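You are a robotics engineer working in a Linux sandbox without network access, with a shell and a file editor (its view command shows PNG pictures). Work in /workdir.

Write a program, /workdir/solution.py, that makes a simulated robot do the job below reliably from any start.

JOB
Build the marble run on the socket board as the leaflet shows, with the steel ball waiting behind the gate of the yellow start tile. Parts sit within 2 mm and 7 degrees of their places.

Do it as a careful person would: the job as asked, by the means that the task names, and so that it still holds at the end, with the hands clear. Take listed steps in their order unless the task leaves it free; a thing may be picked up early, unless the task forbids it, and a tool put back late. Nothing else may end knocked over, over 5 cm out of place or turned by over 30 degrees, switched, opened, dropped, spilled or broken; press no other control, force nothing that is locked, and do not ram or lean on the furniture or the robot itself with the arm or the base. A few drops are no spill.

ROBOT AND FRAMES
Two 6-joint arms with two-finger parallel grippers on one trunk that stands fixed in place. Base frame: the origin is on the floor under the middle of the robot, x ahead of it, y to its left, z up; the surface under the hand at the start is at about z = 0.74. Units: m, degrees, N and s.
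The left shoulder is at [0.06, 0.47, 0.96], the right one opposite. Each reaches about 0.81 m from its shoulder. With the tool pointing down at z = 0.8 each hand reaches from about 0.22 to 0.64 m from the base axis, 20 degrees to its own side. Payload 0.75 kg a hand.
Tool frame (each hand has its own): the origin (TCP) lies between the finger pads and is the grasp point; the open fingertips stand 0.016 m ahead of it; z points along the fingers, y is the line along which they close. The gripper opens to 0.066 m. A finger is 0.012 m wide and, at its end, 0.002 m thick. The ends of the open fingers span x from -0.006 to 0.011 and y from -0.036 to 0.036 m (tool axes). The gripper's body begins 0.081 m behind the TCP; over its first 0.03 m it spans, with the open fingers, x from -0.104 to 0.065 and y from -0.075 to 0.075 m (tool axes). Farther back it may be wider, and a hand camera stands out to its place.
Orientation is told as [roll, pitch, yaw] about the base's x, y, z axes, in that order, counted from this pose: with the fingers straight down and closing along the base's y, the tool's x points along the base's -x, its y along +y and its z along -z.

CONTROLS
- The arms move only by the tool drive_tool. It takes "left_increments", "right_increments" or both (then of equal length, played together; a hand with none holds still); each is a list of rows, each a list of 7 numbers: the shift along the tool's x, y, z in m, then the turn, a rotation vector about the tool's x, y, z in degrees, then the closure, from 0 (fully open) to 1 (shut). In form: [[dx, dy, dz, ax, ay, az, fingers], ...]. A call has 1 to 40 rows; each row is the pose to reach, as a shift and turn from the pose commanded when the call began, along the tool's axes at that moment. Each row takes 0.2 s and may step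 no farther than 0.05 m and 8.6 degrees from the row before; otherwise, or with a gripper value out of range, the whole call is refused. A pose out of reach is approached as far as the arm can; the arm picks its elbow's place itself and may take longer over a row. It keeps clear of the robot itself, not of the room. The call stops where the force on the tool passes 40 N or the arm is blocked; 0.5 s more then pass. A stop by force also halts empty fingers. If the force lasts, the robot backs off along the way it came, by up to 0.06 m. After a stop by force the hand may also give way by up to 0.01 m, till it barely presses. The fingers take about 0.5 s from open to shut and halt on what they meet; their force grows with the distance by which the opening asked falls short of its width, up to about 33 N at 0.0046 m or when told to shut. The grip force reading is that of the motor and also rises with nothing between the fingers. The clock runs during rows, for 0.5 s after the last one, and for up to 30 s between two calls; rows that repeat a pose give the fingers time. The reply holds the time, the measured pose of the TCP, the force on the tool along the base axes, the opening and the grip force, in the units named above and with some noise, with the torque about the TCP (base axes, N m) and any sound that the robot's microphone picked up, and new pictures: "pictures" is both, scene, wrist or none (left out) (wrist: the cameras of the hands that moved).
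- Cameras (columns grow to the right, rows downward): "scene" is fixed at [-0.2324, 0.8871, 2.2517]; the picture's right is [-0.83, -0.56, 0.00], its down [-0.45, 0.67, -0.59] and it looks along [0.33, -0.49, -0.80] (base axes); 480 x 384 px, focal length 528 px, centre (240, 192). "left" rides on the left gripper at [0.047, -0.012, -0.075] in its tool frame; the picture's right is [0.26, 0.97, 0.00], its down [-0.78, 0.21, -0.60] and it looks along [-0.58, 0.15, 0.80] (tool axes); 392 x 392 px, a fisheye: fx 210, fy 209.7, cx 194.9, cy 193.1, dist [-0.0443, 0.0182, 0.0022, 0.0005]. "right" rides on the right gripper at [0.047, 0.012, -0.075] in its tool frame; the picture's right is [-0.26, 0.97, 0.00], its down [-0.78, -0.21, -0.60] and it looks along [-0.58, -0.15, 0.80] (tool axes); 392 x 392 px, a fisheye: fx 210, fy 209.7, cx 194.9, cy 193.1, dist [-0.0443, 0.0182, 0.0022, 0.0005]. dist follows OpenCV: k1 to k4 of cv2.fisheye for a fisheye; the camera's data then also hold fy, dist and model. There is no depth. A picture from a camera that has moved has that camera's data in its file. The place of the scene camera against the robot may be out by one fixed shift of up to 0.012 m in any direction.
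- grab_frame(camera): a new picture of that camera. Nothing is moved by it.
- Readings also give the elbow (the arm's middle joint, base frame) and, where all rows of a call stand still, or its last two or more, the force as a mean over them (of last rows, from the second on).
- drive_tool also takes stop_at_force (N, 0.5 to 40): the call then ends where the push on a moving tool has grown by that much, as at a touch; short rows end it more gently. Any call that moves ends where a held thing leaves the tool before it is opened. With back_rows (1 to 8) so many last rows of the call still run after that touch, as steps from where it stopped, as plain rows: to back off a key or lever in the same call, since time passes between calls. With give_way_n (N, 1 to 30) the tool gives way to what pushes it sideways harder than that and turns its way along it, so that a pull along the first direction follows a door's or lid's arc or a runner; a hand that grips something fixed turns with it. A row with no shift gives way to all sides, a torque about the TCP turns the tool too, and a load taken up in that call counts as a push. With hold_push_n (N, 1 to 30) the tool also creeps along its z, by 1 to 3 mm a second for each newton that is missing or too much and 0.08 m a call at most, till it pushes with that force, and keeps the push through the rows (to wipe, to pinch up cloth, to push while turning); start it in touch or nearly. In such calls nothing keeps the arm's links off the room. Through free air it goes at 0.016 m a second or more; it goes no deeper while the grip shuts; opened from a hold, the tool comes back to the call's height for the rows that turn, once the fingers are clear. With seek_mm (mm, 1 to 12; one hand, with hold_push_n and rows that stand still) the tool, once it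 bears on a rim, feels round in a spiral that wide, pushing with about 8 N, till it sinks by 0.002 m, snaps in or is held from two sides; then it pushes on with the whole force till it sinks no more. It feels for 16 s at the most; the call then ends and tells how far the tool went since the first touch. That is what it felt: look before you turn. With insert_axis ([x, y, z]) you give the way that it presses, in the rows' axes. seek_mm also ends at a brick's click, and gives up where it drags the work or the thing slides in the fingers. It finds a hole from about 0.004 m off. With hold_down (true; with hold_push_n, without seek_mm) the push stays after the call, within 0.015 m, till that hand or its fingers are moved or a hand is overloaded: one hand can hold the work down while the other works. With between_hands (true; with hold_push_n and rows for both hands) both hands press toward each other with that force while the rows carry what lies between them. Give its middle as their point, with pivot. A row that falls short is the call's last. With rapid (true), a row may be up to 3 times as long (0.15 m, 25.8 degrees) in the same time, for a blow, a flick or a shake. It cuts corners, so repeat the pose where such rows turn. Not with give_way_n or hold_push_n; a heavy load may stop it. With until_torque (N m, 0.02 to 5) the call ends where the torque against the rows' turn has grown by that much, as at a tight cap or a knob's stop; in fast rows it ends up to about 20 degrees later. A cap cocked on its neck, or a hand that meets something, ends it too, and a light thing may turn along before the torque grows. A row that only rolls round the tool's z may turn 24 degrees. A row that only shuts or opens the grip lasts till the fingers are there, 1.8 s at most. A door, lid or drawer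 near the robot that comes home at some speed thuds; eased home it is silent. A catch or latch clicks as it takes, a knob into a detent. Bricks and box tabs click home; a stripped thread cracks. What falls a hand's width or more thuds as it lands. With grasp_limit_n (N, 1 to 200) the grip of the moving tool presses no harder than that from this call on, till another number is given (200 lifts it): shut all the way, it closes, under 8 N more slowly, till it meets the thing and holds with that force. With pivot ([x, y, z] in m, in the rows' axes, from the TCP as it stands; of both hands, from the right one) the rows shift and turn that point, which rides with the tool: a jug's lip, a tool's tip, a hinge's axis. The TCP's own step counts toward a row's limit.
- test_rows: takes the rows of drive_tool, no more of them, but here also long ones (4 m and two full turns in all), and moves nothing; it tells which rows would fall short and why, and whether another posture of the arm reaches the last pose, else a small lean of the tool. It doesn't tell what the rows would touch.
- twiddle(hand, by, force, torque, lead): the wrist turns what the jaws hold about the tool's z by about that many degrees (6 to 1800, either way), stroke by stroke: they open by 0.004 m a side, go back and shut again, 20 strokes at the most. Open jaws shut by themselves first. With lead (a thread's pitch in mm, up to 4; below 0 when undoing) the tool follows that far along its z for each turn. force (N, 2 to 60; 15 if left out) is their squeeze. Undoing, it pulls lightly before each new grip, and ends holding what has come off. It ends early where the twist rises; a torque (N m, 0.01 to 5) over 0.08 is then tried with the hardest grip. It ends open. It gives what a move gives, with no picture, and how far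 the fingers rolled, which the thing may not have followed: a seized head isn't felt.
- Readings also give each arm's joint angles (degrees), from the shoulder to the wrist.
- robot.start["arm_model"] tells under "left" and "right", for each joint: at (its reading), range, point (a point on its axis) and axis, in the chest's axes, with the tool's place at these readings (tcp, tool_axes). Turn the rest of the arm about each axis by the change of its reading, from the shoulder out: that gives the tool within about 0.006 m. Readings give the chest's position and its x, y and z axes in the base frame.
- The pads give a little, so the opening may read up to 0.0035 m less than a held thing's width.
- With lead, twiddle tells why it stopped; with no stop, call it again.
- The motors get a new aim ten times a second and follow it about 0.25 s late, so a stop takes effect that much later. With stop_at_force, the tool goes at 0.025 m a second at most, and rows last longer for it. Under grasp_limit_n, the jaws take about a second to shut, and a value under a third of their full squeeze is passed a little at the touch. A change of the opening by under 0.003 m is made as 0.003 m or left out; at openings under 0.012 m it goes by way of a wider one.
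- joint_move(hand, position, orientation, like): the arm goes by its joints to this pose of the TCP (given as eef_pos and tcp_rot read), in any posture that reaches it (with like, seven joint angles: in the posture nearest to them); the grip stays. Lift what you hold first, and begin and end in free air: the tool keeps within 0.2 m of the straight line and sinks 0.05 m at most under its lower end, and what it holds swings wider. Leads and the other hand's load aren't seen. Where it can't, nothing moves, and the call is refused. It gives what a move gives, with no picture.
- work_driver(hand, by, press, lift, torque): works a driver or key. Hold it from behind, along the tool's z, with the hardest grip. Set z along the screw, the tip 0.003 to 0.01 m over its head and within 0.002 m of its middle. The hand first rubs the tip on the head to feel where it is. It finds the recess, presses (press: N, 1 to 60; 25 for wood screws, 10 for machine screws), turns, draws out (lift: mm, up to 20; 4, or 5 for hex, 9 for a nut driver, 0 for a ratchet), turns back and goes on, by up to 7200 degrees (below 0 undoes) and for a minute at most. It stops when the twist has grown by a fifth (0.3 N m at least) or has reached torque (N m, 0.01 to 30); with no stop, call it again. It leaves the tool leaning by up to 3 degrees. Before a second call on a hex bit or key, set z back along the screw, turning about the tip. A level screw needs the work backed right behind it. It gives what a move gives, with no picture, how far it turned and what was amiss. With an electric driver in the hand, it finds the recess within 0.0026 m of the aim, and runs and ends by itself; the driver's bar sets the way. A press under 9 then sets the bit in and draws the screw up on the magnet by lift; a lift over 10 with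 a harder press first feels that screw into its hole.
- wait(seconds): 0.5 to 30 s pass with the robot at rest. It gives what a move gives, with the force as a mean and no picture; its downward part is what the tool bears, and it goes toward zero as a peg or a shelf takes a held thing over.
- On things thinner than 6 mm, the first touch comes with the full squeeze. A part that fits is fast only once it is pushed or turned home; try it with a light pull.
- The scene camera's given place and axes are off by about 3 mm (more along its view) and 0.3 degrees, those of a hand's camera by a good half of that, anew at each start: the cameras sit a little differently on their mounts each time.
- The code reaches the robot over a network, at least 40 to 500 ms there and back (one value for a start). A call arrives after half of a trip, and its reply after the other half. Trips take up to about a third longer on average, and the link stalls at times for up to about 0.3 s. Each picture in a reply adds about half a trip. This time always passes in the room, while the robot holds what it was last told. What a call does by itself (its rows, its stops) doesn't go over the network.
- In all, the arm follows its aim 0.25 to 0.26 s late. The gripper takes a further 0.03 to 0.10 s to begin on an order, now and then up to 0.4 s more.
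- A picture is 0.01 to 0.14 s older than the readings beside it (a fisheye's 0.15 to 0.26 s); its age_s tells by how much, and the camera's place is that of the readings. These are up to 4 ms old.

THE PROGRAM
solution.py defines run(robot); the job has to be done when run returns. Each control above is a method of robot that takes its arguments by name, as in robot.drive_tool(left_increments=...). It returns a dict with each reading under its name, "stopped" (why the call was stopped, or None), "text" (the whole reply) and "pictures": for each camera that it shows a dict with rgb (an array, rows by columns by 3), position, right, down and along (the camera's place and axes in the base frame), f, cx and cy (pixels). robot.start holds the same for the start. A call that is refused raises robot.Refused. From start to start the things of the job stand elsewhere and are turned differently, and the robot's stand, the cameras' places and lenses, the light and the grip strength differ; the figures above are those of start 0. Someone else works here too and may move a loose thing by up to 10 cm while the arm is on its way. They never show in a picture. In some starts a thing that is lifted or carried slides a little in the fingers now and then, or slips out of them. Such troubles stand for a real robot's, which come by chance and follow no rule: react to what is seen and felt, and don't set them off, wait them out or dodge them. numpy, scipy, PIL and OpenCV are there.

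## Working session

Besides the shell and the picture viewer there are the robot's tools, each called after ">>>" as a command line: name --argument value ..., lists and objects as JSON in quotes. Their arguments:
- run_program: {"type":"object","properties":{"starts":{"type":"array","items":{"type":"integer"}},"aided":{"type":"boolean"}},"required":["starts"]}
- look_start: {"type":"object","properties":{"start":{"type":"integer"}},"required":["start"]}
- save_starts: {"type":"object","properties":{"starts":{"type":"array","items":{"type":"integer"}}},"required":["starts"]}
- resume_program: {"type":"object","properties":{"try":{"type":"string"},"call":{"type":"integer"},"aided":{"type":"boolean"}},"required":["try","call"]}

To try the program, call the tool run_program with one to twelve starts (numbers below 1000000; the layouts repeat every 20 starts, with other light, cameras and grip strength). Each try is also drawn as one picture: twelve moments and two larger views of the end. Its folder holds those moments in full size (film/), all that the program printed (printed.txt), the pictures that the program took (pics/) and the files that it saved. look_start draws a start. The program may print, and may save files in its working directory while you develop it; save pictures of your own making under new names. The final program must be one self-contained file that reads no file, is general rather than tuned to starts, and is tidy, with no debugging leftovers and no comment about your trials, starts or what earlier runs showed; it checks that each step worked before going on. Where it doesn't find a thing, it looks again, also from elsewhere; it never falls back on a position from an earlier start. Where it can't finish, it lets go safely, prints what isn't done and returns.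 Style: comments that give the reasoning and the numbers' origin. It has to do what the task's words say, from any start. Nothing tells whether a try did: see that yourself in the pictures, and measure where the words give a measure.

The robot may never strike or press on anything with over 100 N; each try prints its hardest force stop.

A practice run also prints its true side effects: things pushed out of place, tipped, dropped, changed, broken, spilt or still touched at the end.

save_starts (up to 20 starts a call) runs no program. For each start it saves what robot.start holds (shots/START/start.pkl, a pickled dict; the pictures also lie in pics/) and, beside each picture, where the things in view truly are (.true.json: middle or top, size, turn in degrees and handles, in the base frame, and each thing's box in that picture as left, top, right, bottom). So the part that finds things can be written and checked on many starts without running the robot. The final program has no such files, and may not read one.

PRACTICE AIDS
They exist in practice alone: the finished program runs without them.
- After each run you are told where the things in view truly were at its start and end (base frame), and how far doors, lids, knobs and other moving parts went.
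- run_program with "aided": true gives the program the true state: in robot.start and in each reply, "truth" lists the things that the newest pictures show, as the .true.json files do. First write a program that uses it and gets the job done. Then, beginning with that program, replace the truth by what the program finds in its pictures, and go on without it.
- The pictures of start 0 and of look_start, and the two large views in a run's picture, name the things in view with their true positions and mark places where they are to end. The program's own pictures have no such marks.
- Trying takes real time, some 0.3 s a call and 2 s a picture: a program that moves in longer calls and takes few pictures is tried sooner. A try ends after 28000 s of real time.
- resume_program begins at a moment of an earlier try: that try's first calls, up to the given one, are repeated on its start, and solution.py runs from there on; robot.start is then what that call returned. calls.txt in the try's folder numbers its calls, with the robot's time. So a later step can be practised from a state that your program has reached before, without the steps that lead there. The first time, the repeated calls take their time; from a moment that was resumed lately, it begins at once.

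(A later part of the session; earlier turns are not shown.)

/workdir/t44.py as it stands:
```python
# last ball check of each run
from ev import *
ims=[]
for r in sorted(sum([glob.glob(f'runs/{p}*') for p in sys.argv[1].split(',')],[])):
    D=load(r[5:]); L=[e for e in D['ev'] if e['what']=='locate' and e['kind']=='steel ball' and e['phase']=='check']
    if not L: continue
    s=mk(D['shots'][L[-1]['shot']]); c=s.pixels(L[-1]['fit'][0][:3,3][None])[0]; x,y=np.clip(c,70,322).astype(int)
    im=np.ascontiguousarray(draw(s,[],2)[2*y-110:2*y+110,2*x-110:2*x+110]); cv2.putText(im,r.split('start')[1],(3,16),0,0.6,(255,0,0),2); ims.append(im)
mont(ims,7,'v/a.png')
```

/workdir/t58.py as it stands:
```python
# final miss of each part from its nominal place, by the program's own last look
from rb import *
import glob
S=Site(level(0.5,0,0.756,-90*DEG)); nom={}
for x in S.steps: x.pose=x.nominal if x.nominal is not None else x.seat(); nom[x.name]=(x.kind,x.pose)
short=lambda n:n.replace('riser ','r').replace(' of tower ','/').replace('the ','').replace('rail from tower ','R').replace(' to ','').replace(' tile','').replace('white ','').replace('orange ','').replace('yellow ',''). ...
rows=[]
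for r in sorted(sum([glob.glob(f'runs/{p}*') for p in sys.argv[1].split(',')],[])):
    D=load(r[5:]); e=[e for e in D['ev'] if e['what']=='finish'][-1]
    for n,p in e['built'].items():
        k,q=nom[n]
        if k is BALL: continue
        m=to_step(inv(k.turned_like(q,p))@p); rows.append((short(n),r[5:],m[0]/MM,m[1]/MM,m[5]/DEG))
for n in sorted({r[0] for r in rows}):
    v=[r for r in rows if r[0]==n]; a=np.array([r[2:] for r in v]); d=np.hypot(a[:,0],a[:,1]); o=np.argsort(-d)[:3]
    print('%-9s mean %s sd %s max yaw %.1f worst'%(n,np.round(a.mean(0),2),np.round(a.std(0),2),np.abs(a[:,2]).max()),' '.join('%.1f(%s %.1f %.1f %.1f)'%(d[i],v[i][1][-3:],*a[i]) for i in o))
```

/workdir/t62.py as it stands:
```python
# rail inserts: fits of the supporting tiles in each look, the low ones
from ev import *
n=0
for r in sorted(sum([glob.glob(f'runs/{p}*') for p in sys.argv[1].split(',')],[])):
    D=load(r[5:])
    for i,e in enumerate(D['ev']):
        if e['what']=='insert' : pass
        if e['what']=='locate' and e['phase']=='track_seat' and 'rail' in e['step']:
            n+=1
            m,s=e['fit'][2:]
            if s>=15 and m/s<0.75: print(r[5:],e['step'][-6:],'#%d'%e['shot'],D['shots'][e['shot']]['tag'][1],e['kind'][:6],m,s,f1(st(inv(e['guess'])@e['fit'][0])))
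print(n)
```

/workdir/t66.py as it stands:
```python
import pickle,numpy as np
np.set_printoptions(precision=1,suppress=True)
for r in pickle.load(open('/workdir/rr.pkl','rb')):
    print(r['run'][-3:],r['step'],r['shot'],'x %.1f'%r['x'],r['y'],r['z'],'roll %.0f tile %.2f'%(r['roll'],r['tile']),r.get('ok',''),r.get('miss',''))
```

>>> run_program --starts '[242,243,244,246,250,251,253,254,258,261,274,262]'

```text
start 242: the program ran to its end; ended at 916 s after 556 calls; force stops 0; side effects: none; picture: runs/044_start242/film.png
truly, at the start (base frame, m): socket board middle [0.556, 0.005, 0.748], turned -87.0 degrees; teal riser middle [0.402, 0.359, 0.75], turned -83.0 degrees; teal riser middle [0.4, 0.243, 0.751], turned 28.0 degrees; teal riser middle [0.474, 0.359, 0.75], turned -70.0 degrees; teal riser middle [0.471, 0.287, 0.75], turned 87.0 degrees; teal riser middle [0.546, 0.359, 0.75], turned -106.0 degrees; teal riser middle [0.546, 0.271, 0.75], turned -78.0 degrees; teal riser middle [0.618, 0.359, 0.75], turned -95.0 degrees; teal riser middle [0.618, 0.271, 0.75], turned -66.0 degrees; yellow start tile middle [0.391, -0.407, 0.754], turned -13.0 degrees; white bend tile middle [0.481, -0.296, 0.751], turned 77.0 degrees; white bend tile middle [0.489, -0.404, 0.751], turned 12.0 degrees; orange catch tile middle [0.388, -0.299, 0.751], turned -123.0 degrees; short track rail middle [0.549, -0.296, 0.754], turned -88.0 degrees; long track rail middle [0.597, -0.346, 0.754], turned -88.0 degrees; short track rail middle [0.553, -0.4, 0.754], turned -88.0 degrees
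truly, at the end (base frame, m): socket board middle [0.556, 0.004, 0.748], turned -87.0 degrees; teal riser middle [0.613, -0.083, 0.76], turned 94.0 degrees; teal riser middle [0.603, 0.097, 0.76], turned -147.0 degrees; teal riser middle [0.603, 0.097, 0.77], turned -87.0 degrees; yellow start tile middle [0.496, 0.152, 0.803], turned -26.0 degrees; white bend tile middle [0.613, -0.083, 0.77], turned 35.0 degrees; white bend tile middle [0.603, 0.097, 0.79], turned 92.0 degrees; orange catch tile middle [0.512, -0.148, 0.76], turned -149.0 degrees; short track rail middle [0.563, -0.116, 0.766], turned 34.0 degrees; long track rail middle [0.607, 0.007, 0.781], turned 93.0 degrees; short track rail middle [0.55, 0.125, 0.796], turned -27.0 degrees; tile tray middle [0.485, -0.351, 0.746], turned -88.0 degrees; riser tray middle [0.51, 0.315, 0.744], turned -90.0 degrees
truly, parts that move: blue release key slides from 0 (shut) to 5 (open) mm: -0 at the start, -0 to -0 on the way, -0 at the end
Trouble: the teal riser is no longer where it was seen
the rail from tower 3 to 4: it is not down in its pockets
the rail from tower 3 to 4: it lies askew
clock 916 calls 556 shots 150

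start 243: the program ran to its end; ended at 892 s after 519 calls; force stops 0; side effects: none; picture: runs/044_start243/film.png
truly, at the start (base frame, m): socket board middle [0.557, 0.11, 0.748], turned -95.0 degrees; teal riser middle [0.404, 0.477, 0.75], turned 74.0 degrees; teal riser middle [0.401, 0.343, 0.751], turned -150.0 degrees; teal riser middle [0.474, 0.487, 0.751], turned -170.0 degrees; teal riser middle [0.473, 0.353, 0.75], turned -108.0 degrees; teal riser middle [0.546, 0.459, 0.75], turned -106.0 degrees; teal riser middle [0.546, 0.371, 0.75], turned -78.0 degrees; teal riser middle [0.618, 0.459, 0.75], turned -95.0 degrees; teal riser middle [0.618, 0.371, 0.75], turned -66.0 degrees; yellow start tile middle [0.391, -0.297, 0.754], turned -14.0 degrees; white bend tile middle [0.482, -0.187, 0.751], turned 76.0 degrees; white bend tile middle [0.489, -0.295, 0.751], turned 11.0 degrees; orange catch tile middle [0.388, -0.189, 0.751], turned -124.0 degrees; short track rail middle [0.55, -0.187, 0.754], turned -89.0 degrees; long track rail middle [0.598, -0.238, 0.754], turned -89.0 degrees; short track rail middle [0.553, -0.291, 0.754], turned -89.0 degrees
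truly, at the end (base frame, m): socket board middle [0.557, 0.11, 0.748], turned -95.0 degrees; teal riser middle [0.518, 0.264, 0.78], turned -35.0 degrees; teal riser middle [0.601, 0.016, 0.76], turned 145.0 degrees; teal riser middle [0.518, 0.264, 0.79], turned 85.0 degrees; teal riser middle [0.518, 0.264, 0.76], turned 145.0 degrees; teal riser middle [0.617, 0.195, 0.76], turned -95.0 degrees; teal riser middle [0.518, 0.264, 0.77], turned -155.0 degrees; yellow start tile middle [0.519, 0.264, 0.803], turned -35.0 degrees; white bend tile middle [0.617, 0.195, 0.79], turned 84.0 degrees; white bend tile middle [0.601, 0.016, 0.77], turned 26.0 degrees; orange catch tile middle [0.492, -0.035, 0.76], turned -155.0 degrees; short track rail middle [0.547, -0.01, 0.766], turned -155.0 degrees; long track rail middle [0.609, 0.106, 0.781], turned -96.0 degrees; short track rail middle [0.567, 0.231, 0.796], turned -34.0 degrees; tile tray middle [0.485, -0.242, 0.746], turned -88.0 degrees; riser tray middle [0.51, 0.415, 0.744], turned -90.0 degrees
clock 892 calls 519 shots 134

start 244: the program ran to its end; ended at 781 s after 531 calls; force stops 0; side effects: none; picture: runs/044_start244/film.png
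truly, at the start (base frame, m): socket board middle [0.495, 0.097, 0.748], turned -96.0 degrees; teal riser middle [0.352, 0.459, 0.75], turned -83.0 degrees; teal riser middle [0.352, 0.371, 0.75], turned -101.0 degrees; teal riser middle [0.424, 0.459, 0.75], turned -70.0 degrees; teal riser middle [0.424, 0.371, 0.75], turned -87.0 degrees; teal riser middle [0.496, 0.459, 0.75], turned -106.0 degrees; teal riser middle [0.496, 0.371, 0.75], turned -78.0 degrees; teal riser middle [0.568, 0.459, 0.75], turned -95.0 degrees; teal riser middle [0.587, 0.354, 0.751], turned 14.0 degrees; yellow start tile middle [0.352, -0.304, 0.754], turned -9.0 degrees; white bend tile middle [0.435, -0.187, 0.751], turned 81.0 degrees; white bend tile middle [0.45, -0.294, 0.751], turned 16.0 degrees; orange catch tile middle [0.341, -0.197, 0.751], turned -119.0 degrees; short track rail middle [0.503, -0.183, 0.754], turned -84.0 degrees; long track rail middle [0.554, -0.23, 0.754], turned -84.0 degrees; short track rail middle [0.513, -0.286, 0.754], turned -84.0 degrees
truly, at the end (base frame, m): socket board middle [0.495, 0.097, 0.748], turned -96.0 degrees; teal riser middle [0.461, 0.252, 0.79], turned -96.0 degrees; teal riser middle [0.461, 0.251, 0.78], turned 144.0 degrees; teal riser middle [0.461, 0.251, 0.76], turned -156.0 degrees; teal riser middle [0.557, 0.181, 0.77], turned -96.0 degrees; teal riser middle [0.557, 0.18, 0.76], turned -96.0 degrees; teal riser middle [0.461, 0.252, 0.77], turned -95.0 degrees; yellow start tile middle [0.461, 0.252, 0.803], turned -36.0 degrees; white bend tile middle [0.536, 0.001, 0.77], turned 24.0 degrees; white bend tile middle [0.557, 0.181, 0.79], turned 83.0 degrees; orange catch tile middle [0.427, -0.047, 0.76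], turned -157.0 degrees; short track rail middle [0.481, -0.023, 0.766], turned 24.0 degrees; long track rail middle [0.547, 0.091, 0.781], turned 83.0 degrees; short track rail middle [0.509, 0.216, 0.796], turned -36.0 degrees; steel ball middle [0.453, 0.257, 0.812], turned 41.0 degrees; tile tray middle [0.442, -0.241, 0.746], turned -84.0 degrees
riser 2 of tower 2: it lies askew
clock 781 calls 531 shots 139

start 246: the program ran to its end; ended at 1027 s after 572 calls; force stops 0; side effects: none; picture: runs/044_start246/film.png
truly, at the start (base frame, m): socket board middle [0.498, 0.093, 0.748], turned 99.0 degrees; teal riser middle [0.352, 0.459, 0.75], turned -83.0 degrees; teal riser middle [0.352, 0.371, 0.75], turned -101.0 degrees; teal riser middle [0.427, 0.445, 0.75], turned -82.0 degrees; teal riser middle [0.424, 0.371, 0.75], turned -87.0 degrees; teal riser middle [0.496, 0.459, 0.75], turned -106.0 degrees; teal riser middle [0.496, 0.371, 0.75], turned -78.0 degrees; teal riser middle [0.572, 0.488, 0.751], turned 134.0 degrees; teal riser middle [0.581, 0.389, 0.75], turned -115.0 degrees; yellow start tile middle [0.366, -0.303, 0.754], turned -16.0 degrees; white bend tile middle [0.462, -0.197, 0.751], turned 74.0 degrees; white bend tile middle [0.458, -0.323, 0.751], turned -165.0 degrees; orange catch tile middle [0.368, -0.195, 0.751], turned -126.0 degrees; short track rail middle [0.53, -0.201, 0.754], turned -91.0 degrees; long track rail middle [0.575, -0.254, 0.754], turned -91.0 degrees; short track rail middle [0.528, -0.305, 0.754], turned -91.0 degrees
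truly, at the end (base frame, m): socket board middle [0.498, 0.093, 0.748], turned 99.0 degrees; teal riser middle [0.571, -0.048, 0.79], turned -83.0 degrees; teal riser middle [0.46, -0.004, 0.77], turned -81.0 degrees; teal riser middle [0.572, -0.048, 0.78], turned 37.0 degrees; teal riser middle [0.571, -0.047, 0.76], turned -141.0 degrees; teal riser middle [0.572, -0.048, 0.77], turned -81.0 degrees; teal riser middle [0.46, -0.004, 0.76], turned 159.0 degrees; yellow start tile middle [0.571, -0.048, 0.803], turned 158.0 degrees; white bend tile middle [0.433, 0.174, 0.77], turned -141.0 degrees; white bend tile middle [0.46, -0.004, 0.79], turned -81.0 degrees; orange catch tile middle [0.526, 0.249, 0.76], turned 38.0 degrees; short track rail middle [0.479, 0.212, 0.766], turned -142.0 degrees; long track rail middle [0.446, 0.086, 0.781], turned -82.0 degrees; short track rail middle [0.516, -0.026, 0.796], turned -21.0 degrees; steel ball middle [0.58, -0.051, 0.812], turned 157.0 degrees; tile tray middle [0.462, -0.253, 0.746], turned -91.0 degrees
clock 1027 calls 572 shots 144

start 250: the program ran to its end; ended at 789 s after 519 calls; force stops 0; side effects: none; picture: runs/044_start250/film.png
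truly, at the start (base frame, m): socket board middle [0.52, 0.041, 0.748], turned -89.0 degrees; teal riser middle [0.352, 0.409, 0.75], turned -83.0 degrees; teal riser middle [0.352, 0.321, 0.75], turned -101.0 degrees; teal riser middle [0.424, 0.409, 0.75], turned -70.0 degrees; teal riser middle [0.423, 0.297, 0.75], turned -49.0 degrees; teal riser middle [0.496, 0.409, 0.75], turned -106.0 degrees; teal riser middle [0.498, 0.288, 0.751], turned 94.0 degrees; teal riser middle [0.568, 0.409, 0.75], turned -95.0 degrees; teal riser middle [0.568, 0.307, 0.75], turned -155.0 degrees; yellow start tile middle [0.363, -0.333, 0.754], turned -15.0 degrees; white bend tile middle [0.457, -0.224, 0.751], turned 75.0 degrees; white bend tile middle [0.461, -0.332, 0.751], turned 10.0 degrees; orange catch tile middle [0.363, -0.225, 0.751], turned -125.0 degrees; short track rail middle [0.525, -0.226, 0.754], turned -90.0 degrees; long track rail middle [0.571, -0.278, 0.754], turned -90.0 degrees; short track rail middle [0.525, -0.33, 0.754], turned -90.0 degrees
truly, at the end (base frame, m): socket board middle [0.52, 0.041, 0.748], turned -89.0 degrees; teal riser middle [0.465, 0.19, 0.76], turned -149.0 degrees; teal riser middle [0.465, 0.19, 0.77], turned -149.0 degrees; teal riser middle [0.465, 0.19, 0.78], turned -149.0 degrees; teal riser middle [0.465, 0.19, 0.79], turned 151.0 degrees; teal riser middle [0.57, 0.132, 0.76], turned 31.0 degrees; yellow start tile middle [0.465, 0.19, 0.803], turned -29.0 degrees; white bend tile middle [0.574, -0.047, 0.77], turned 31.0 degrees; white bend tile middle [0.57, 0.132, 0.79], turned 91.0 degrees; orange catch tile middle [0.472, -0.11, 0.76], turned -150.0 degrees; short track rail middle [0.524, -0.079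, 0.766], turned -148.0 degrees; long track rail middle [0.571, 0.043, 0.781], turned -89.0 degrees; short track rail middle [0.518, 0.161, 0.796], turned -28.0 degrees; tile tray middle [0.458, -0.28, 0.746], turned -90.0 degrees; riser tray middle [0.46, 0.365, 0.744], turned -90.0 degrees
clock 789 calls 519 shots 136

start 251: the program ran to its end; ended at 793 s after 476 calls; force stops 0; side effects: none; picture: runs/044_start251/film.png
truly, at the start (base frame, m): socket board middle [0.45, 0.004, 0.748], turned -94.0 degrees; teal riser middle [0.302, 0.359, 0.75], turned -83.0 degrees; teal riser middle [0.302, 0.271, 0.75], turned -101.0 degrees; teal riser middle [0.374, 0.359, 0.75], turned -70.0 degrees; teal riser middle [0.374, 0.271, 0.75], turned -87.0 degrees; teal riser middle [0.446, 0.359, 0.75], turned -106.0 degrees; teal riser middle [0.446, 0.271, 0.75], turned -78.0 degrees; teal riser middle [0.531, 0.373, 0.75], turned 50.0 degrees; teal riser middle [0.518, 0.271, 0.75], turned -66.0 degrees; yellow start tile middle [0.322, -0.396, 0.754], turned -12.0 degrees; white bend tile middle [0.41, -0.282, 0.751], turned 78.0 degrees; white bend tile middle [0.408, -0.392, 0.751], turned -85.0 degrees; orange catch tile middle [0.316, -0.288, 0.751], turned -122.0 degrees; short track rail middle [0.478, -0.28, 0.754], turned -87.0 degrees; long track rail middle [0.527, -0.329, 0.754], turned -87.0 degrees; short track rail middle [0.484, -0.384, 0.754], turned -87.0 degrees
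truly, at the end (base frame, m): socket board middle [0.45, 0.004, 0.748], turned -94.0 degrees; teal riser middle [0.411, 0.158, 0.79], turned -154.0 degrees; teal riser middle [0.41, 0.158, 0.77], turned 146.0 degrees; teal riser middle [0.41, 0.158, 0.78], turned -154.0 degrees; teal riser middle [0.494, -0.09, 0.76], turned -34.0 degrees; teal riser middle [0.509, 0.09, 0.77], turned -95.0 degrees; teal riser middle [0.41, 0.158, 0.76], turned -35.0 degrees; teal riser middle [0.509, 0.09, 0.76], turned -94.0 degrees; yellow start tile middle [0.411, 0.158, 0.803], turned -34.0 degrees; white bend tile middle [0.509, 0.09, 0.79], turned 86.0 degrees; white bend tile middle [0.494, -0.089, 0.77], turned 24.0 degrees; orange catch tile middle [0.386, -0.141, 0.76], turned -154.0 degrees; short track rail middle [0.441, -0.115, 0.766], turned -154.0 degrees; long track rail middle [0.502, 0.001, 0.781], turned 85.0 degrees; short track rail middle [0.46, 0.123, 0.796], turned 146.0 degrees; steel ball middle [0.403, 0.163, 0.812], turned 78.0 degrees
clock 793 calls 476 shots 123

start 253: the program ran to its end; ended at 886 s after 471 calls; force stops 0; side effects: none; picture: runs/044_start253/film.png
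truly, at the start (base frame, m): socket board middle [0.45, -0.02, 0.748], turned -92.0 degrees; teal riser middle [0.302, 0.359, 0.75], turned -83.0 degrees; teal riser middle [0.302, 0.271, 0.75], turned -101.0 degrees; teal riser middle [0.374, 0.359, 0.75], turned -70.0 degrees; teal riser middle [0.374, 0.271, 0.75], turned -87.0 degrees; teal riser middle [0.446, 0.359, 0.75], turned -106.0 degrees; teal riser middle [0.445, 0.251, 0.75], turned -104.0 degrees; teal riser middle [0.538, 0.384, 0.751], turned 161.0 degrees; teal riser middle [0.518, 0.271, 0.75], turned -66.0 degrees; yellow start tile middle [0.322, -0.398, 0.754], turned -17.0 degrees; white bend tile middle [0.419, -0.293, 0.751], turned 73.0 degrees; white bend tile middle [0.42, -0.401, 0.751], turned 8.0 degrees; orange catch tile middle [0.325, -0.29, 0.751], turned -127.0 degrees; short track rail middle [0.487, -0.297, 0.754], turned -92.0 degrees; long track rail middle [0.531, -0.35, 0.754], turned -92.0 degrees; short track rail middle [0.484, -0.401, 0.754], turned -92.0 degrees
truly, at the end (base frame, m): socket board middle [0.45, -0.02, 0.748], turned -92.0 degrees; teal riser middle [0.499, -0.112, 0.76], turned -153.0 degrees; teal riser middle [0.404, 0.132, 0.76], turned -152.0 degrees; teal riser middle [0.404, 0.132, 0.77], turned -152.0 degrees; teal riser middle [0.505, 0.068, 0.77], turned -92.0 degrees; teal riser middle [0.505, 0.068, 0.76], turned -152.0 degrees; teal riser middle [0.404, 0.132, 0.78], turned -91.0 degrees; yellow start tile middle [0.403, 0.132, 0.803], turned -32.0 degrees; white bend tile middle [0.499, -0.112, 0.77], turned 26.0 degrees; white bend tile middle [0.505, 0.068, 0.79], turned 89.0 degrees; orange catch tile middle [0.393, -0.168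, 0.76], turned -152.0 degrees; short track rail middle [0.454, 0.099, 0.796], turned 148.0 degrees; long track rail middle [0.503, -0.021, 0.781], turned -91.0 degrees; short track rail middle [0.447, -0.139, 0.766], turned -152.0 degrees; steel ball middle [0.395, 0.136, 0.812], turned 65.0 degrees; tile tray middle [0.416, -0.346, 0.746], turned -92.0 degrees
clock 886 calls 471 shots 126

start 254: the program ran to its end; ended at 778 s after 484 calls; force stops 0; side effects: none; picture: runs/044_start254/film.png
truly, at the start (base frame, m): socket board middle [0.548, 0.007, 0.748], turned -86.0 degrees; teal riser middle [0.402, 0.359, 0.75], turned -83.0 degrees; teal riser middle [0.404, 0.287, 0.75], turned 22.0 degrees; teal riser middle [0.474, 0.359, 0.75], turned -70.0 degrees; teal riser middle [0.474, 0.271, 0.75], turned -87.0 degrees; teal riser middle [0.546, 0.359, 0.75], turned -106.0 degrees; teal riser middle [0.546, 0.271, 0.75], turned -78.0 degrees; teal riser middle [0.618, 0.359, 0.75], turned -95.0 degrees; teal riser middle [0.618, 0.271, 0.75], turned -66.0 degrees; yellow start tile middle [0.408, -0.381, 0.754], turned -17.0 degrees; white bend tile middle [0.506, -0.276, 0.751], turned 73.0 degrees; white bend tile middle [0.506, -0.384, 0.751], turned 8.0 degrees; orange catch tile middle [0.412, -0.273, 0.751], turned -127.0 degrees; short track rail middle [0.573, -0.281, 0.754], turned -92.0 degrees; long track rail middle [0.618, -0.334, 0.754], turned -92.0 degrees; short track rail middle [0.57, -0.384, 0.754], turned -92.0 degrees
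truly, at the end (base frame, m): socket board middle [0.548, 0.007, 0.748], turned -86.0 degrees; teal riser middle [0.487, 0.153, 0.76], turned -86.0 degrees; teal riser middle [0.606, -0.08, 0.76], turned -86.0 degrees; yellow start tile middle [0.487, 0.153, 0.803], turned -27.0 degrees; white bend tile middle [0.606, -0.08, 0.77], turned 34.0 degrees; white bend tile middle [0.595, 0.1, 0.79], turned 94.0 degrees; orange catch tile middle [0.505, -0.147, 0.76], turned -146.0 degrees; short track rail middle [0.555, -0.113, 0.766], turned -146.0 degrees; long track rail middle [0.601, 0.01, 0.781], turned -87.0 degrees; short track rail middle [0.541, 0.126, 0.796], turned -26.0 degrees; steel ball middle [0.479, 0.157, 0.812], turned 69.0 degrees; tile tray middle [0.505, -0.331, 0.746], turned -92.0 degrees; riser tray middle [0.51, 0.315, 0.744], turned -90.0 degrees
clock 778 calls 484 shots 129

start 258: the program ran to its end; ended at 698 s after 483 calls; force stops 0; side effects: none; picture: runs/044_start258/film.png
truly, at the start (base frame, m): socket board middle [0.442, 0.082, 0.748], turned -84.0 degrees; teal riser middle [0.302, 0.459, 0.75], turned -83.0 degrees; teal riser middle [0.302, 0.371, 0.75], turned -101.0 degrees; teal riser middle [0.374, 0.459, 0.75], turned -70.0 degrees; teal riser middle [0.374, 0.371, 0.75], turned -87.0 degrees; teal riser middle [0.446, 0.459, 0.75], turned -106.0 degrees; teal riser middle [0.446, 0.371, 0.75], turned -78.0 degrees; teal riser middle [0.518, 0.459, 0.75], turned -95.0 degrees; teal riser middle [0.518, 0.371, 0.75], turned -66.0 degrees; yellow start tile middle [0.314, -0.299, 0.754], turned -15.0 degrees; white bend tile middle [0.408, -0.191, 0.751], turned 75.0 degrees; white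 bend tile middle [0.412, -0.299, 0.751], turned 10.0 degrees; orange catch tile middle [0.314, -0.191, 0.751], turned -125.0 degrees; short track rail middle [0.476, -0.193, 0.754], turned -90.0 degrees; long track rail middle [0.522, -0.245, 0.754], turned -90.0 degrees; short track rail middle [0.476, -0.297, 0.754], turned -90.0 degrees
truly, at the end (base frame, m): socket board middle [0.442, 0.082, 0.748], turned -84.0 degrees; teal riser middle [0.376, 0.226, 0.79], turned -84.0 degrees; teal riser middle [0.376, 0.226, 0.78], turned 156.0 degrees; teal riser middle [0.376, 0.226, 0.77], turned -144.0 degrees; teal riser middle [0.376, 0.226, 0.76], turned 156.0 degrees; teal riser middle [0.484, 0.177, 0.77], turned -84.0 degrees; teal riser middle [0.485, 0.177, 0.76], turned 156.0 degrees; yellow start tile middle [0.375, 0.226, 0.803], turned -24.0 degrees; white bend tile middle [0.502, -0.003, 0.77], turned 36.0 degrees; white bend tile middle [0.484, 0.177, 0.79], turned 96.0 degrees; orange catch tile middle [0.405, -0.072, 0.76], turned -145.0 degrees; short track rail middle [0.454, -0.037, 0.766], turned -145.0 degrees; long track rail middle [0.494, 0.088, 0.781], turned 96.0 degrees; short track rail middle [0.43, 0.202, 0.796], turned 156.0 degrees; steel ball middle [0.367, 0.23, 0.812], turned 171.0 degrees; tile tray middle [0.41, -0.246, 0.746], turned -90.0 degrees
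Trouble: the teal riser is no longer where it was seen
clock 698 calls 483 shots 130

start 261: the program ran to its end; ended at 778 s after 499 calls; force stops 0; side effects: none; picture: runs/044_start261/film.png
truly, at the start (base frame, m): socket board middle [0.541, -0.012, 0.748], turned -91.0 degrees; teal riser middle [0.402, 0.359, 0.75], turned -83.0 degrees; teal riser middle [0.402, 0.271, 0.75], turned -101.0 degrees; teal riser middle [0.474, 0.359, 0.75], turned -70.0 degrees; teal riser middle [0.474, 0.271, 0.75], turned -87.0 degrees; teal riser middle [0.546, 0.359, 0.75], turned -106.0 degrees; teal riser middle [0.543, 0.243, 0.751], turned -103.0 degrees; teal riser middle [0.641, 0.386, 0.752], turned -174.0 degrees; teal riser middle [0.618, 0.243, 0.751], turned 11.0 degrees; yellow start tile middle [0.398, -0.388, 0.754], turned -13.0 degrees; white bend tile middle [0.489, -0.278, 0.751], turned 77.0 degrees; white bend tile middle [0.496, -0.386, 0.751], turned 12.0 degrees; orange catch tile middle [0.395, -0.28, 0.751], turned -123.0 degrees; short track rail middle [0.557, -0.278, 0.754], turned -88.0 degrees; long track rail middle [0.605, -0.329, 0.754], turned -88.0 degrees; short track rail middle [0.56, -0.382, 0.754], turned -88.0 degrees
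truly, at the end (base frame, m): socket board middle [0.541, -0.012, 0.748], turned -91.0 degrees; teal riser middle [0.492, 0.138, 0.78], turned -150.0 degrees; teal riser middle [0.492, 0.139, 0.77], turned -151.0 degrees; teal riser middle [0.492, 0.139, 0.76], turned -151.0 degrees; teal riser middle [0.591, -0.103, 0.76], turned -151.0 degrees; teal riser middle [0.595, 0.077, 0.77], turned -151.0 degrees; teal riser middle [0.594, 0.077, 0.76], turned -31.0 degrees; yellow start tile middle [0.492, 0.138, 0.803], turned -31.0 degrees; white bend tile middle [0.591, -0.103, 0.77], turned 29.0 degrees; white bend tile middle [0.595, 0.077, 0.79], turned 89.0 degrees; orange catch tile middle [0.487, -0.161, 0.76], turned -150.0 degrees; short track rail middle [0.539, -0.132, 0.766], turned -151.0 degrees; long track rail middle [0.593, -0.013, 0.781], turned -91.0 degrees; short track rail middle [0.544, 0.108, 0.796], turned 150.0 degrees; steel ball middle [0.484, 0.142, 0.812], turned 144.0 degrees; tile tray middle [0.492, -0.331, 0.746], turned -88.0 degrees
clock 778 calls 499 shots 131

start 274: the program ran to its end; ended at 925 s after 509 calls; force stops 0; side effects: none; picture: runs/044_start274/film.png
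truly, at the start (base frame, m): socket board middle [0.548, 0.007, 0.748], turned -86.0 degrees; teal riser middle [0.402, 0.359, 0.75], turned -83.0 degrees; teal riser middle [0.404, 0.287, 0.75], turned 22.0 degrees; teal riser middle [0.474, 0.359, 0.75], turned -70.0 degrees; teal riser middle [0.474, 0.271, 0.75], turned -87.0 degrees; teal riser middle [0.546, 0.359, 0.75], turned -106.0 degrees; teal riser middle [0.546, 0.271, 0.75], turned -78.0 degrees; teal riser middle [0.618, 0.359, 0.75], turned -95.0 degrees; teal riser middle [0.618, 0.271, 0.75], turned -66.0 degrees; yellow start tile middle [0.408, -0.381, 0.754], turned -17.0 degrees; white bend tile middle [0.506, -0.276, 0.751], turned 73.0 degrees; white bend tile middle [0.506, -0.384, 0.751], turned 8.0 degrees; orange catch tile middle [0.412, -0.273, 0.751], turned -127.0 degrees; short track rail middle [0.573, -0.281, 0.754], turned -92.0 degrees; long track rail middle [0.618, -0.334, 0.754], turned -92.0 degrees; short track rail middle [0.57, -0.384, 0.754], turned -92.0 degrees
truly, at the end (base frame, m): socket board middle [0.548, 0.006, 0.748], turned -87.0 degrees; teal riser middle [0.487, 0.153, 0.78], turned -87.0 degrees; teal riser middle [0.486, 0.153, 0.77], turned -27.0 degrees; teal riser middle [0.487, 0.153, 0.76], turned -147.0 degrees; teal riser middle [0.595, 0.099, 0.76], turned -146.0 degrees; teal riser middle [0.595, 0.099, 0.78], turned -87.0 degrees; teal riser middle [0.605, -0.08, 0.76], turned -27.0 degrees; teal riser middle [0.595, 0.099, 0.77], turned -86.0 degrees; yellow start tile middle [0.486, 0.153, 0.803], turned -26.0 degrees; white bend tile middle [0.605, -0.08, 0.77], turned 34.0 degrees; white bend tile middle [0.595, 0.099, 0.79], turned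 94.0 degrees; orange catch tile middle [0.505, -0.147, 0.76], turned -146.0 degrees; short track rail middle [0.556, -0.113, 0.766], turned -146.0 degrees; long track rail middle [0.601, 0.01, 0.781], turned -87.0 degrees; short track rail middle [0.541, 0.126, 0.796], turned -27.0 degrees; steel ball middle [0.478, 0.157, 0.812], turned 52.0 degrees
Trouble: the teal riser is no longer where it was seen
clock 924 calls 509 shots 139

start 262: the program ran to its end; ended at 763 s after 523 calls; force stops 0; side effects: none; picture: runs/044_start262/film.png
truly, at the start (base frame, m): socket board middle [0.556, 0.005, 0.748], turned -87.0 degrees; teal riser middle [0.402, 0.359, 0.75], turned -83.0 degrees; teal riser middle [0.4, 0.243, 0.751], turned 28.0 degrees; teal riser middle [0.474, 0.359, 0.75], turned -70.0 degrees; teal riser middle [0.471, 0.287, 0.75], turned 87.0 degrees; teal riser middle [0.546, 0.359, 0.75], turned -106.0 degrees; teal riser middle [0.546, 0.271, 0.75], turned -78.0 degrees; teal riser middle [0.618, 0.359, 0.75], turned -95.0 degrees; teal riser middle [0.618, 0.271, 0.75], turned -66.0 degrees; yellow start tile middle [0.391, -0.407, 0.754], turned -13.0 degrees; white bend tile middle [0.482, -0.296, 0.751], turned 77.0 degrees; white bend tile middle [0.489, -0.404, 0.751], turned 12.0 degrees; orange catch tile middle [0.388, -0.299, 0.751], turned -123.0 degrees; short track rail middle [0.55, -0.295, 0.754], turned -88.0 degrees; long track rail middle [0.597, -0.346, 0.754], turned -88.0 degrees; short track rail middle [0.553, -0.399, 0.754], turned -88.0 degrees
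truly, at the end (base frame, m): socket board middle [0.556, 0.005, 0.748], turned -87.0 degrees; teal riser middle [0.603, 0.097, 0.76], turned -27.0 degrees; teal riser middle [0.496, 0.152, 0.78], turned -87.0 degrees; teal riser middle [0.613, -0.082, 0.76], turned -87.0 degrees; teal riser middle [0.496, 0.152, 0.77], turned -147.0 degrees; teal riser middle [0.496, 0.152, 0.76], turned -147.0 degrees; teal riser middle [0.603, 0.098, 0.77], turned -87.0 degrees; yellow start tile middle [0.496, 0.152, 0.803], turned -27.0 degrees; white bend tile middle [0.612, -0.082, 0.77], turned 33.0 degrees; white bend tile middle [0.603, 0.098, 0.79], turned 92.0 degrees; orange catch tile middle [0.512, -0.148, 0.76], turned -147.0 degrees; short track rail middle [0.563, -0.115, 0.766], turned -147.0 degrees; long track rail middle [0.607, 0.008, 0.781], turned 93.0 degrees; short track rail middle [0.55, 0.125, 0.796], turned -26.0 degrees; steel ball middle [0.489, 0.156, 0.812], turned 72.0 degrees; tile tray middle [0.485, -0.35, 0.746], turned -88.0 degrees
clock 763 calls 523 shots 139
```

```bash
cd /workdir && export OMP_NUM_THREADS=1 OPENBLAS_NUM_THREADS=1; python3 ev.py 044 | sed 's/r[0-9]\/[0-9]:[LR0-9.]* //g; s/X\[nan[^]]*\]/X?/g; s/\(bend\|start\|catch\)\/[0-9]:[LR0-9.]* //g' | cut -c1-520; python3 t58.py 044 | grep -v '^r'; python3 t62.py 044; python3 t64.py 044; python3 t66.py | grep '2 to 3'; python3 t44.py 044
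```

```text
044_start242 r3/2:TL25... recover116: rail23:R14.. rail34:R8..X[-1.8 -0.1 0.7 1.1 2.1 0.5]X[-2.0 -0.1 0.3 1.9 1.2 0.3]X[-2.2 -0.2 0.6 1.5 0.2 0.5]X[-1.9 -0.2 0.6 -0.1 2.4 0.5]X[-2.1 -0.1 0.3 0.6 1.8 0.4]X[-2.1 -0.2 1.0 1.5 0.7 0.4]R19.. str3:+0.3[-0.3 0.2]+1.6[-0.1 -0.1] str4:-0.5[0.2 -0.3]-2.2[-0.1 0.1] rail12:R18L38... ball:R35L20 str2:-0.7[0.5 0.2] str1:+0.9[-0.6 0.5] final:
044_start243 str1:-0.2[-1.5 -0.1]-0.1[0.2 0.2]+0.3[-0.2 0.4] rail34:R28.. rail23:R16L30.. rail12:R20L10... ball:R30L20 str3:+1.3[-0.4 -0.4] str2:-0.7[0.6 -0.6] str4:+0.4[-0.4 0.2] final:
044_start244 r2/2:L0......X[-0.3 1.5 1.6 5.4 0.2 -0.7]X[-0.1 1.4 1.5 5.3 0.3 -0.6]X[-0.2 1.7 2.1 5.5 -0.4 -1.4]L7.... rail34:R8.. rail23:R6L28.. rail12:R8L0.. ball:R15L10 str3:-0.0[-0.6 0.5] str2:-0.1[1.1 0.1] str4:-0.7[-0.2 0.1] str1:+0.6[-0.7 0.1] final:
044_start246 rail12:R22...X[-0.8 0.4 2.3 2.5 -0.4 0.6] rail23:R2L8.. rail34:R2L6.. ball:R30 str1:-0.7[0.6 0.5] str2:-0.1[-0.4 -0.7] str4:-1.1[-0.0 0.0] str3:+0.3[-0.2 -0.2] final:X[0.5 0.1 1.3 -1.6 0.9 -0.0]X[-0.7 -0.3 1.6 -0.0 -1.3 0.2]
044_start250 str2:-0.3[0.4 0.8]-0.1[0.3 0.8] rail23:R2L32.. rail34:R6.... rail12:R18L10... ball:R25L20 str3:-0.0[-0.4 0.2] str4:-1.4[-0.0 0.2] str1:-0.4[0.1 -0.1] final:
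044_start251 str1:+0.1[-0.8 0.6]+0.2[-1.1 0.4]+0.2[0.7 0.3] rail23:R20.. rail12:R2L2.. rail34:R0.. ball:R45X? str2:+0.5[0.5 -0.3] str3:-1.1[-0.6 0.1] str4:+0.2[0.1 -0.1] final:
044_start253 rail23:R2... rail12:R4L4.. rail34:R0.. ball:R40 str2:+0.7[-0.4 0.9] str3:-1.8[-0.0 -0.5] str1:+0.2[-0.4 -0.0] str4:-0.2[0.1 -0.5] final:
044_start254 str1:+0.3[-1.7 1.1]+0.1[-0.1 0.3]+0.0[0.2 0.3] rail23:R14.. rail34:R6.. rail12:R16L36.. ball:R30L20 str3:-0.0[0.1 -0.2] str2:+0.7[0.7 0.2] str4:+0.3[0.3 0.0] final:
044_start258 r2/1:TL0.. recover135: rail34:R2.... rail23:R18.. rail12:R4L0.. ball:R15L0 str3:+0.0[-0.7 -0.4] str4:-1.3[-0.1 0.1] str2:+0.2[0.5 0.6] str1:+0.0[-0.5 -0.1] final:
044_start261 rail23:R24.... rail12:R4L40.. rail34:R0.. ball:R25L20 str2:-0.3[0.3 0.4] str3:-0.1[-1.0 -0.0] str1:+0.3[-1.7 1.1]-0.1[0.5 -0.5] str4:+0.4[0.1 -0.4] final:X[-0.8 0.4 -0.4 0.1 4.0 0.6]
044_start262 rail23:R14...X?X[-2.1 -1.2 0.6 -0.5 0.5 -0.7] rail34:R8... rail12:R16L38.. ball:R35L20 str3:+0.0[-0.6 0.3] str2:-1.0[0.7 0.5] str4:-0.1[0.2 0.2] str1:+0.2[-1.4 -0.2]+0.1[0.2 0.2] final:X[-1.1 0.7 -1.3 0.1 1.7 0.4]
044_start274 r1/3:L0TR30.. recover58: rail23:R22.. rail34:R6.. rail12:R16L36.. ball:R20L30 str3:+0.1[-0.2 0.2] str2:+0.7[-0.5 -0.5] str4:+0.3[-0.2 0.2] str1:+0.2[-0.7 -0.6] final:
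R12       mean [-0.3   0.24  0.19] sd [0.58 0.43 0.47] max yaw 1.1 worst 1.5(243 -1.2 0.9 0.3) 1.4(244 -1.3 0.5 0.1) 1.0(254 -1.0 0.0 0.1)
R23       mean [-0.48 -0.17 -0.29] sd [0.64 0.58 0.48] max yaw 1.1 worst 1.6(242 -1.5 -0.8 -1.1) 1.5(262 -1.0 -1.1 -0.5) 1.3(250 -0.9 -1.0 0.2)
R34       mean [-0.14  0.2   0.28] sd [0.41 0.46 0.38] max yaw 1.0 worst 1.2(242 -0.3 1.1 0.7) 0.9(261 0.7 -0.6 -0.1) 0.8(246 -0.8 0.3 -0.4)
bend/2    mean [ 0.24 -0.01 -0.04] sd [0.46 0.5  0.6 ] max yaw 1.1 worst 1.0(244 1.0 0.1 -0.3) 1.0(243 0.4 -0.9 -0.9) 0.9(274 -0.6 -0.7 0.6)
bend/3    mean [-0.28 -0.04  0.05] sd [0.3  0.27 0.83] max yaw 1.7 worst 0.8(261 -0.8 -0.0 0.0) 0.7(258 -0.7 -0.3 -0.1) 0.7(244 -0.5 0.4 0.1)
catch/4   mean [ 0.01  0.03 -0.49] sd [0.19 0.22 0.76] max yaw 2.2 worst 0.5(253 0.1 -0.5 -0.3) 0.4(243 -0.4 0.3 0.3) 0.4(261 0.1 -0.4 0.1)
start/1   mean [0.05 0.08 0.17] sd [0.51 0.36 0.37] max yaw 0.9 worst 1.0(246 0.8 0.6 -0.4) 0.9(261 0.7 -0.5 -0.2) 0.9(274 -0.7 -0.6 0.2)
044_start242 3 to 4 #108 insert white  7 22 [0.0 -0.1 0.0 0.0 0.0 0.2]
264
242 2 to 3 103 x 0.5 [-0.4 -0.6] [5.3 6. ] roll 33 tile 0.96 True [-0.3 -0.5  0.9 -2.4 -0.2 -0.4]
243 2 to 3 105 x -1.0 [-1.  -0.8] [5.5 5.4] roll -17 tile 0.96 True [-0.4 -0.2  1.1 -0.4  0.2  0.1]
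244 2 to 3 111 x -0.5 [-0.2  0.1] [3.7 4. ] roll 3 tile 0.97 True [ 0.2  0.1  0.5  3.  -0.1 -0. ]
246 2 to 3 118 x 0.7 [0.  0.1] [7.  7.8] roll -1 tile 0.92 True [ 0.3  0.2  0.7 -0.9 -0.5 -0.3]
250 2 to 3 100 x -1.2 [0.3 0.5] [8.3 8.7] roll -15 tile 0.93 True [-0.7 -0.5  0.9 -0.1  0.4  0.1]
251 2 to 3 92 x 1.2 [0.7 0.5] [7.9 7. ] roll 4 tile 0.98 True [-0.7  0.2  1.   2.1 -0.3 -0. ]
253 2 to 3 95 x -0.2 [1.3 0.4] [6.1 6.4] roll -9 tile 0.96  
253 2 to 3 96 x 2.0 [0.2 0.1] [8.3 7.8] roll -9 tile 0.98 True [-1.2  0.2  0.8 -1.9 -0.4  0. ]
254 2 to 3 96 x 1.0 [-0.8 -1.1] [8.8 8. ] roll -36 tile 0.96 True [-0.4  0.  -0.   0.2  0.2  0.1]
258 2 to 3 102 x 1.4 [-0.1  0.3] [8.2 7.8] roll 21 tile 0.92 True [-0.8  0.3  0.6  1.4 -0.4 -0.1]
261 2 to 3 94 x 1.7 [0.1 0.5] [9.1 9.5] roll -24 tile 0.99  
261 2 to 3 95 x 1.7 [0.1 0.3] [ 9.6 10.2] roll -24 tile 0.98  
261 2 to 3 96 x 0.8 [-0.4 -0.3] [6.3 7.3] roll -24 tile 0.99 True [-0.4 -0.   0.5  1.1 -0.4 -0.4]
262 2 to 3 100 x 2.1 [-0.3 -0.9] [6.5 5.8] roll 33 tile 1.00  
262 2 to 3 101 x 1.9 [-0.8 -1. ] [7.8 7.9] roll 32 tile 0.96 False [nan nan nan nan nan nan]
274 2 to 3 106 x 0.5 [-1.4 -1.2] [6.8 6.2] roll -32 tile 0.97 True [-0.9 -0.   0.2 -0.7  0.1  0.2]
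```

View /workdir/v/a.png

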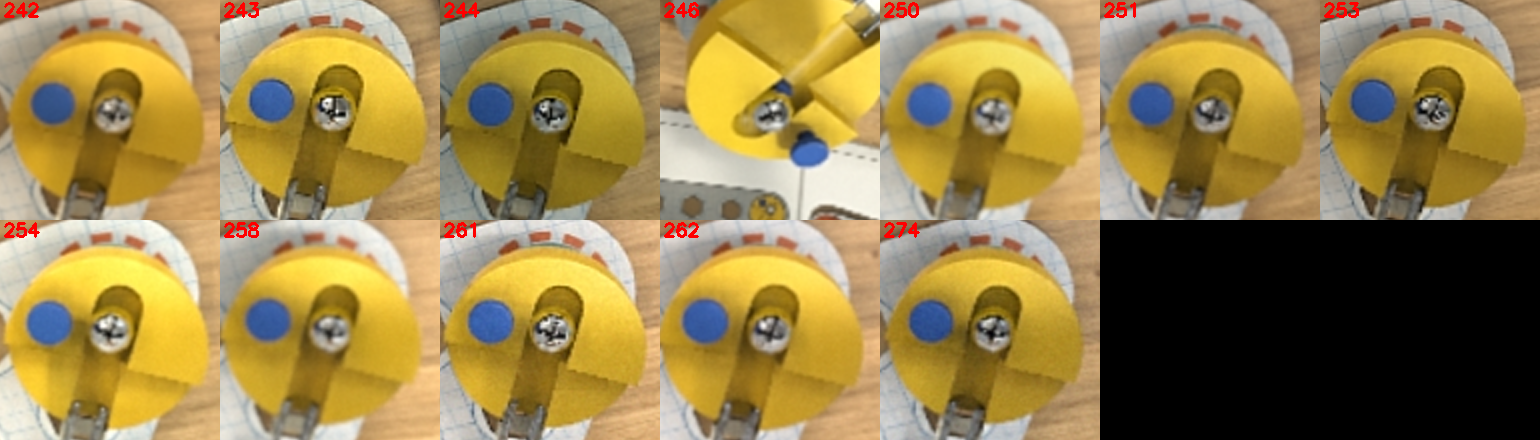

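```bash
cd /workdir && cat build.sh && ls && diff -r src old/src_044 && echo same && wc -l src/*
```

```text
#!/bin/bash
# build.sh [extra files]: lib.py = src only; solution.py = src + extras
cd /workdir; cat src/*.py > lib.py; cat lib.py "$@" > solution.py
X.pkl
a1.py
a2.py
a3.py
a4.py
a5.py
a6.py
a7.py
build.sh
c8.py
cal0.pkl
dev.py
dv.py
e1.py
e2.py
ed.py
ev.py
geo.py
kin.py
lib.py
m1.py
m2.py
m3.py
m4.py
m5.py
mont.py
mv.py
o1.txt
o2.txt
old
p1.py
pics
plan_after.txt
plan_before.txt
r1.pkl
r2.pkl
r_ACD.pkl
r_ACD3.pkl
r_ACDany.pkl
r_ACDany3.pkl
r_AD.pkl
r_ADany3.pkl
r_mid3.pkl
r_old.pkl
r_old3.pkl
rails.pkl
rb.py
res.py
resume.py
rr.pkl
runs
shots
solution.py
src
start0
t1.py
t10.py
t11.py
t12.py
t13.py
t14.py
t15.py
t16.py
t17.py
t18.py
t19.py
t2.py
t20.py
t21.py
t22.py
t23.py
t24.py
t25.py
t26.py
t27.py
t28.py
t29.py
t3.py
t30.py
t31.py
t32.py
t33.py
t34.py
t35.py
t36.py
t37.py
t38.py
t39.py
t4.py
t40.py
t41.py
t42.py
t43.py
t44.py
t45.py
t46.py
t47.py
t48.py
t49.py
t5.py
t50.py
t51.py
t52.py
t53.py
t54.py
t55.py
t56.py
t57.py
t58.py
t59.py
t6.py
t60.py
t61.py
t62.py
t63.py
t64.py
t65.py
t66.py
t7.py
t8.py
t9.py
v
vis.py
x3.py
x4.py
xlib.py
same
   123 src/10_geometry.py
   113 src/20_linkage.py
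   226 src/30_pictures.py
    85 src/35_hand.py
   110 src/40_board.py
   459 src/45_parts.py
   184 src/50_arm.py
   202 src/55_site.py
   106 src/60_plan.py
   488 src/70_job.py
  2096 total
```

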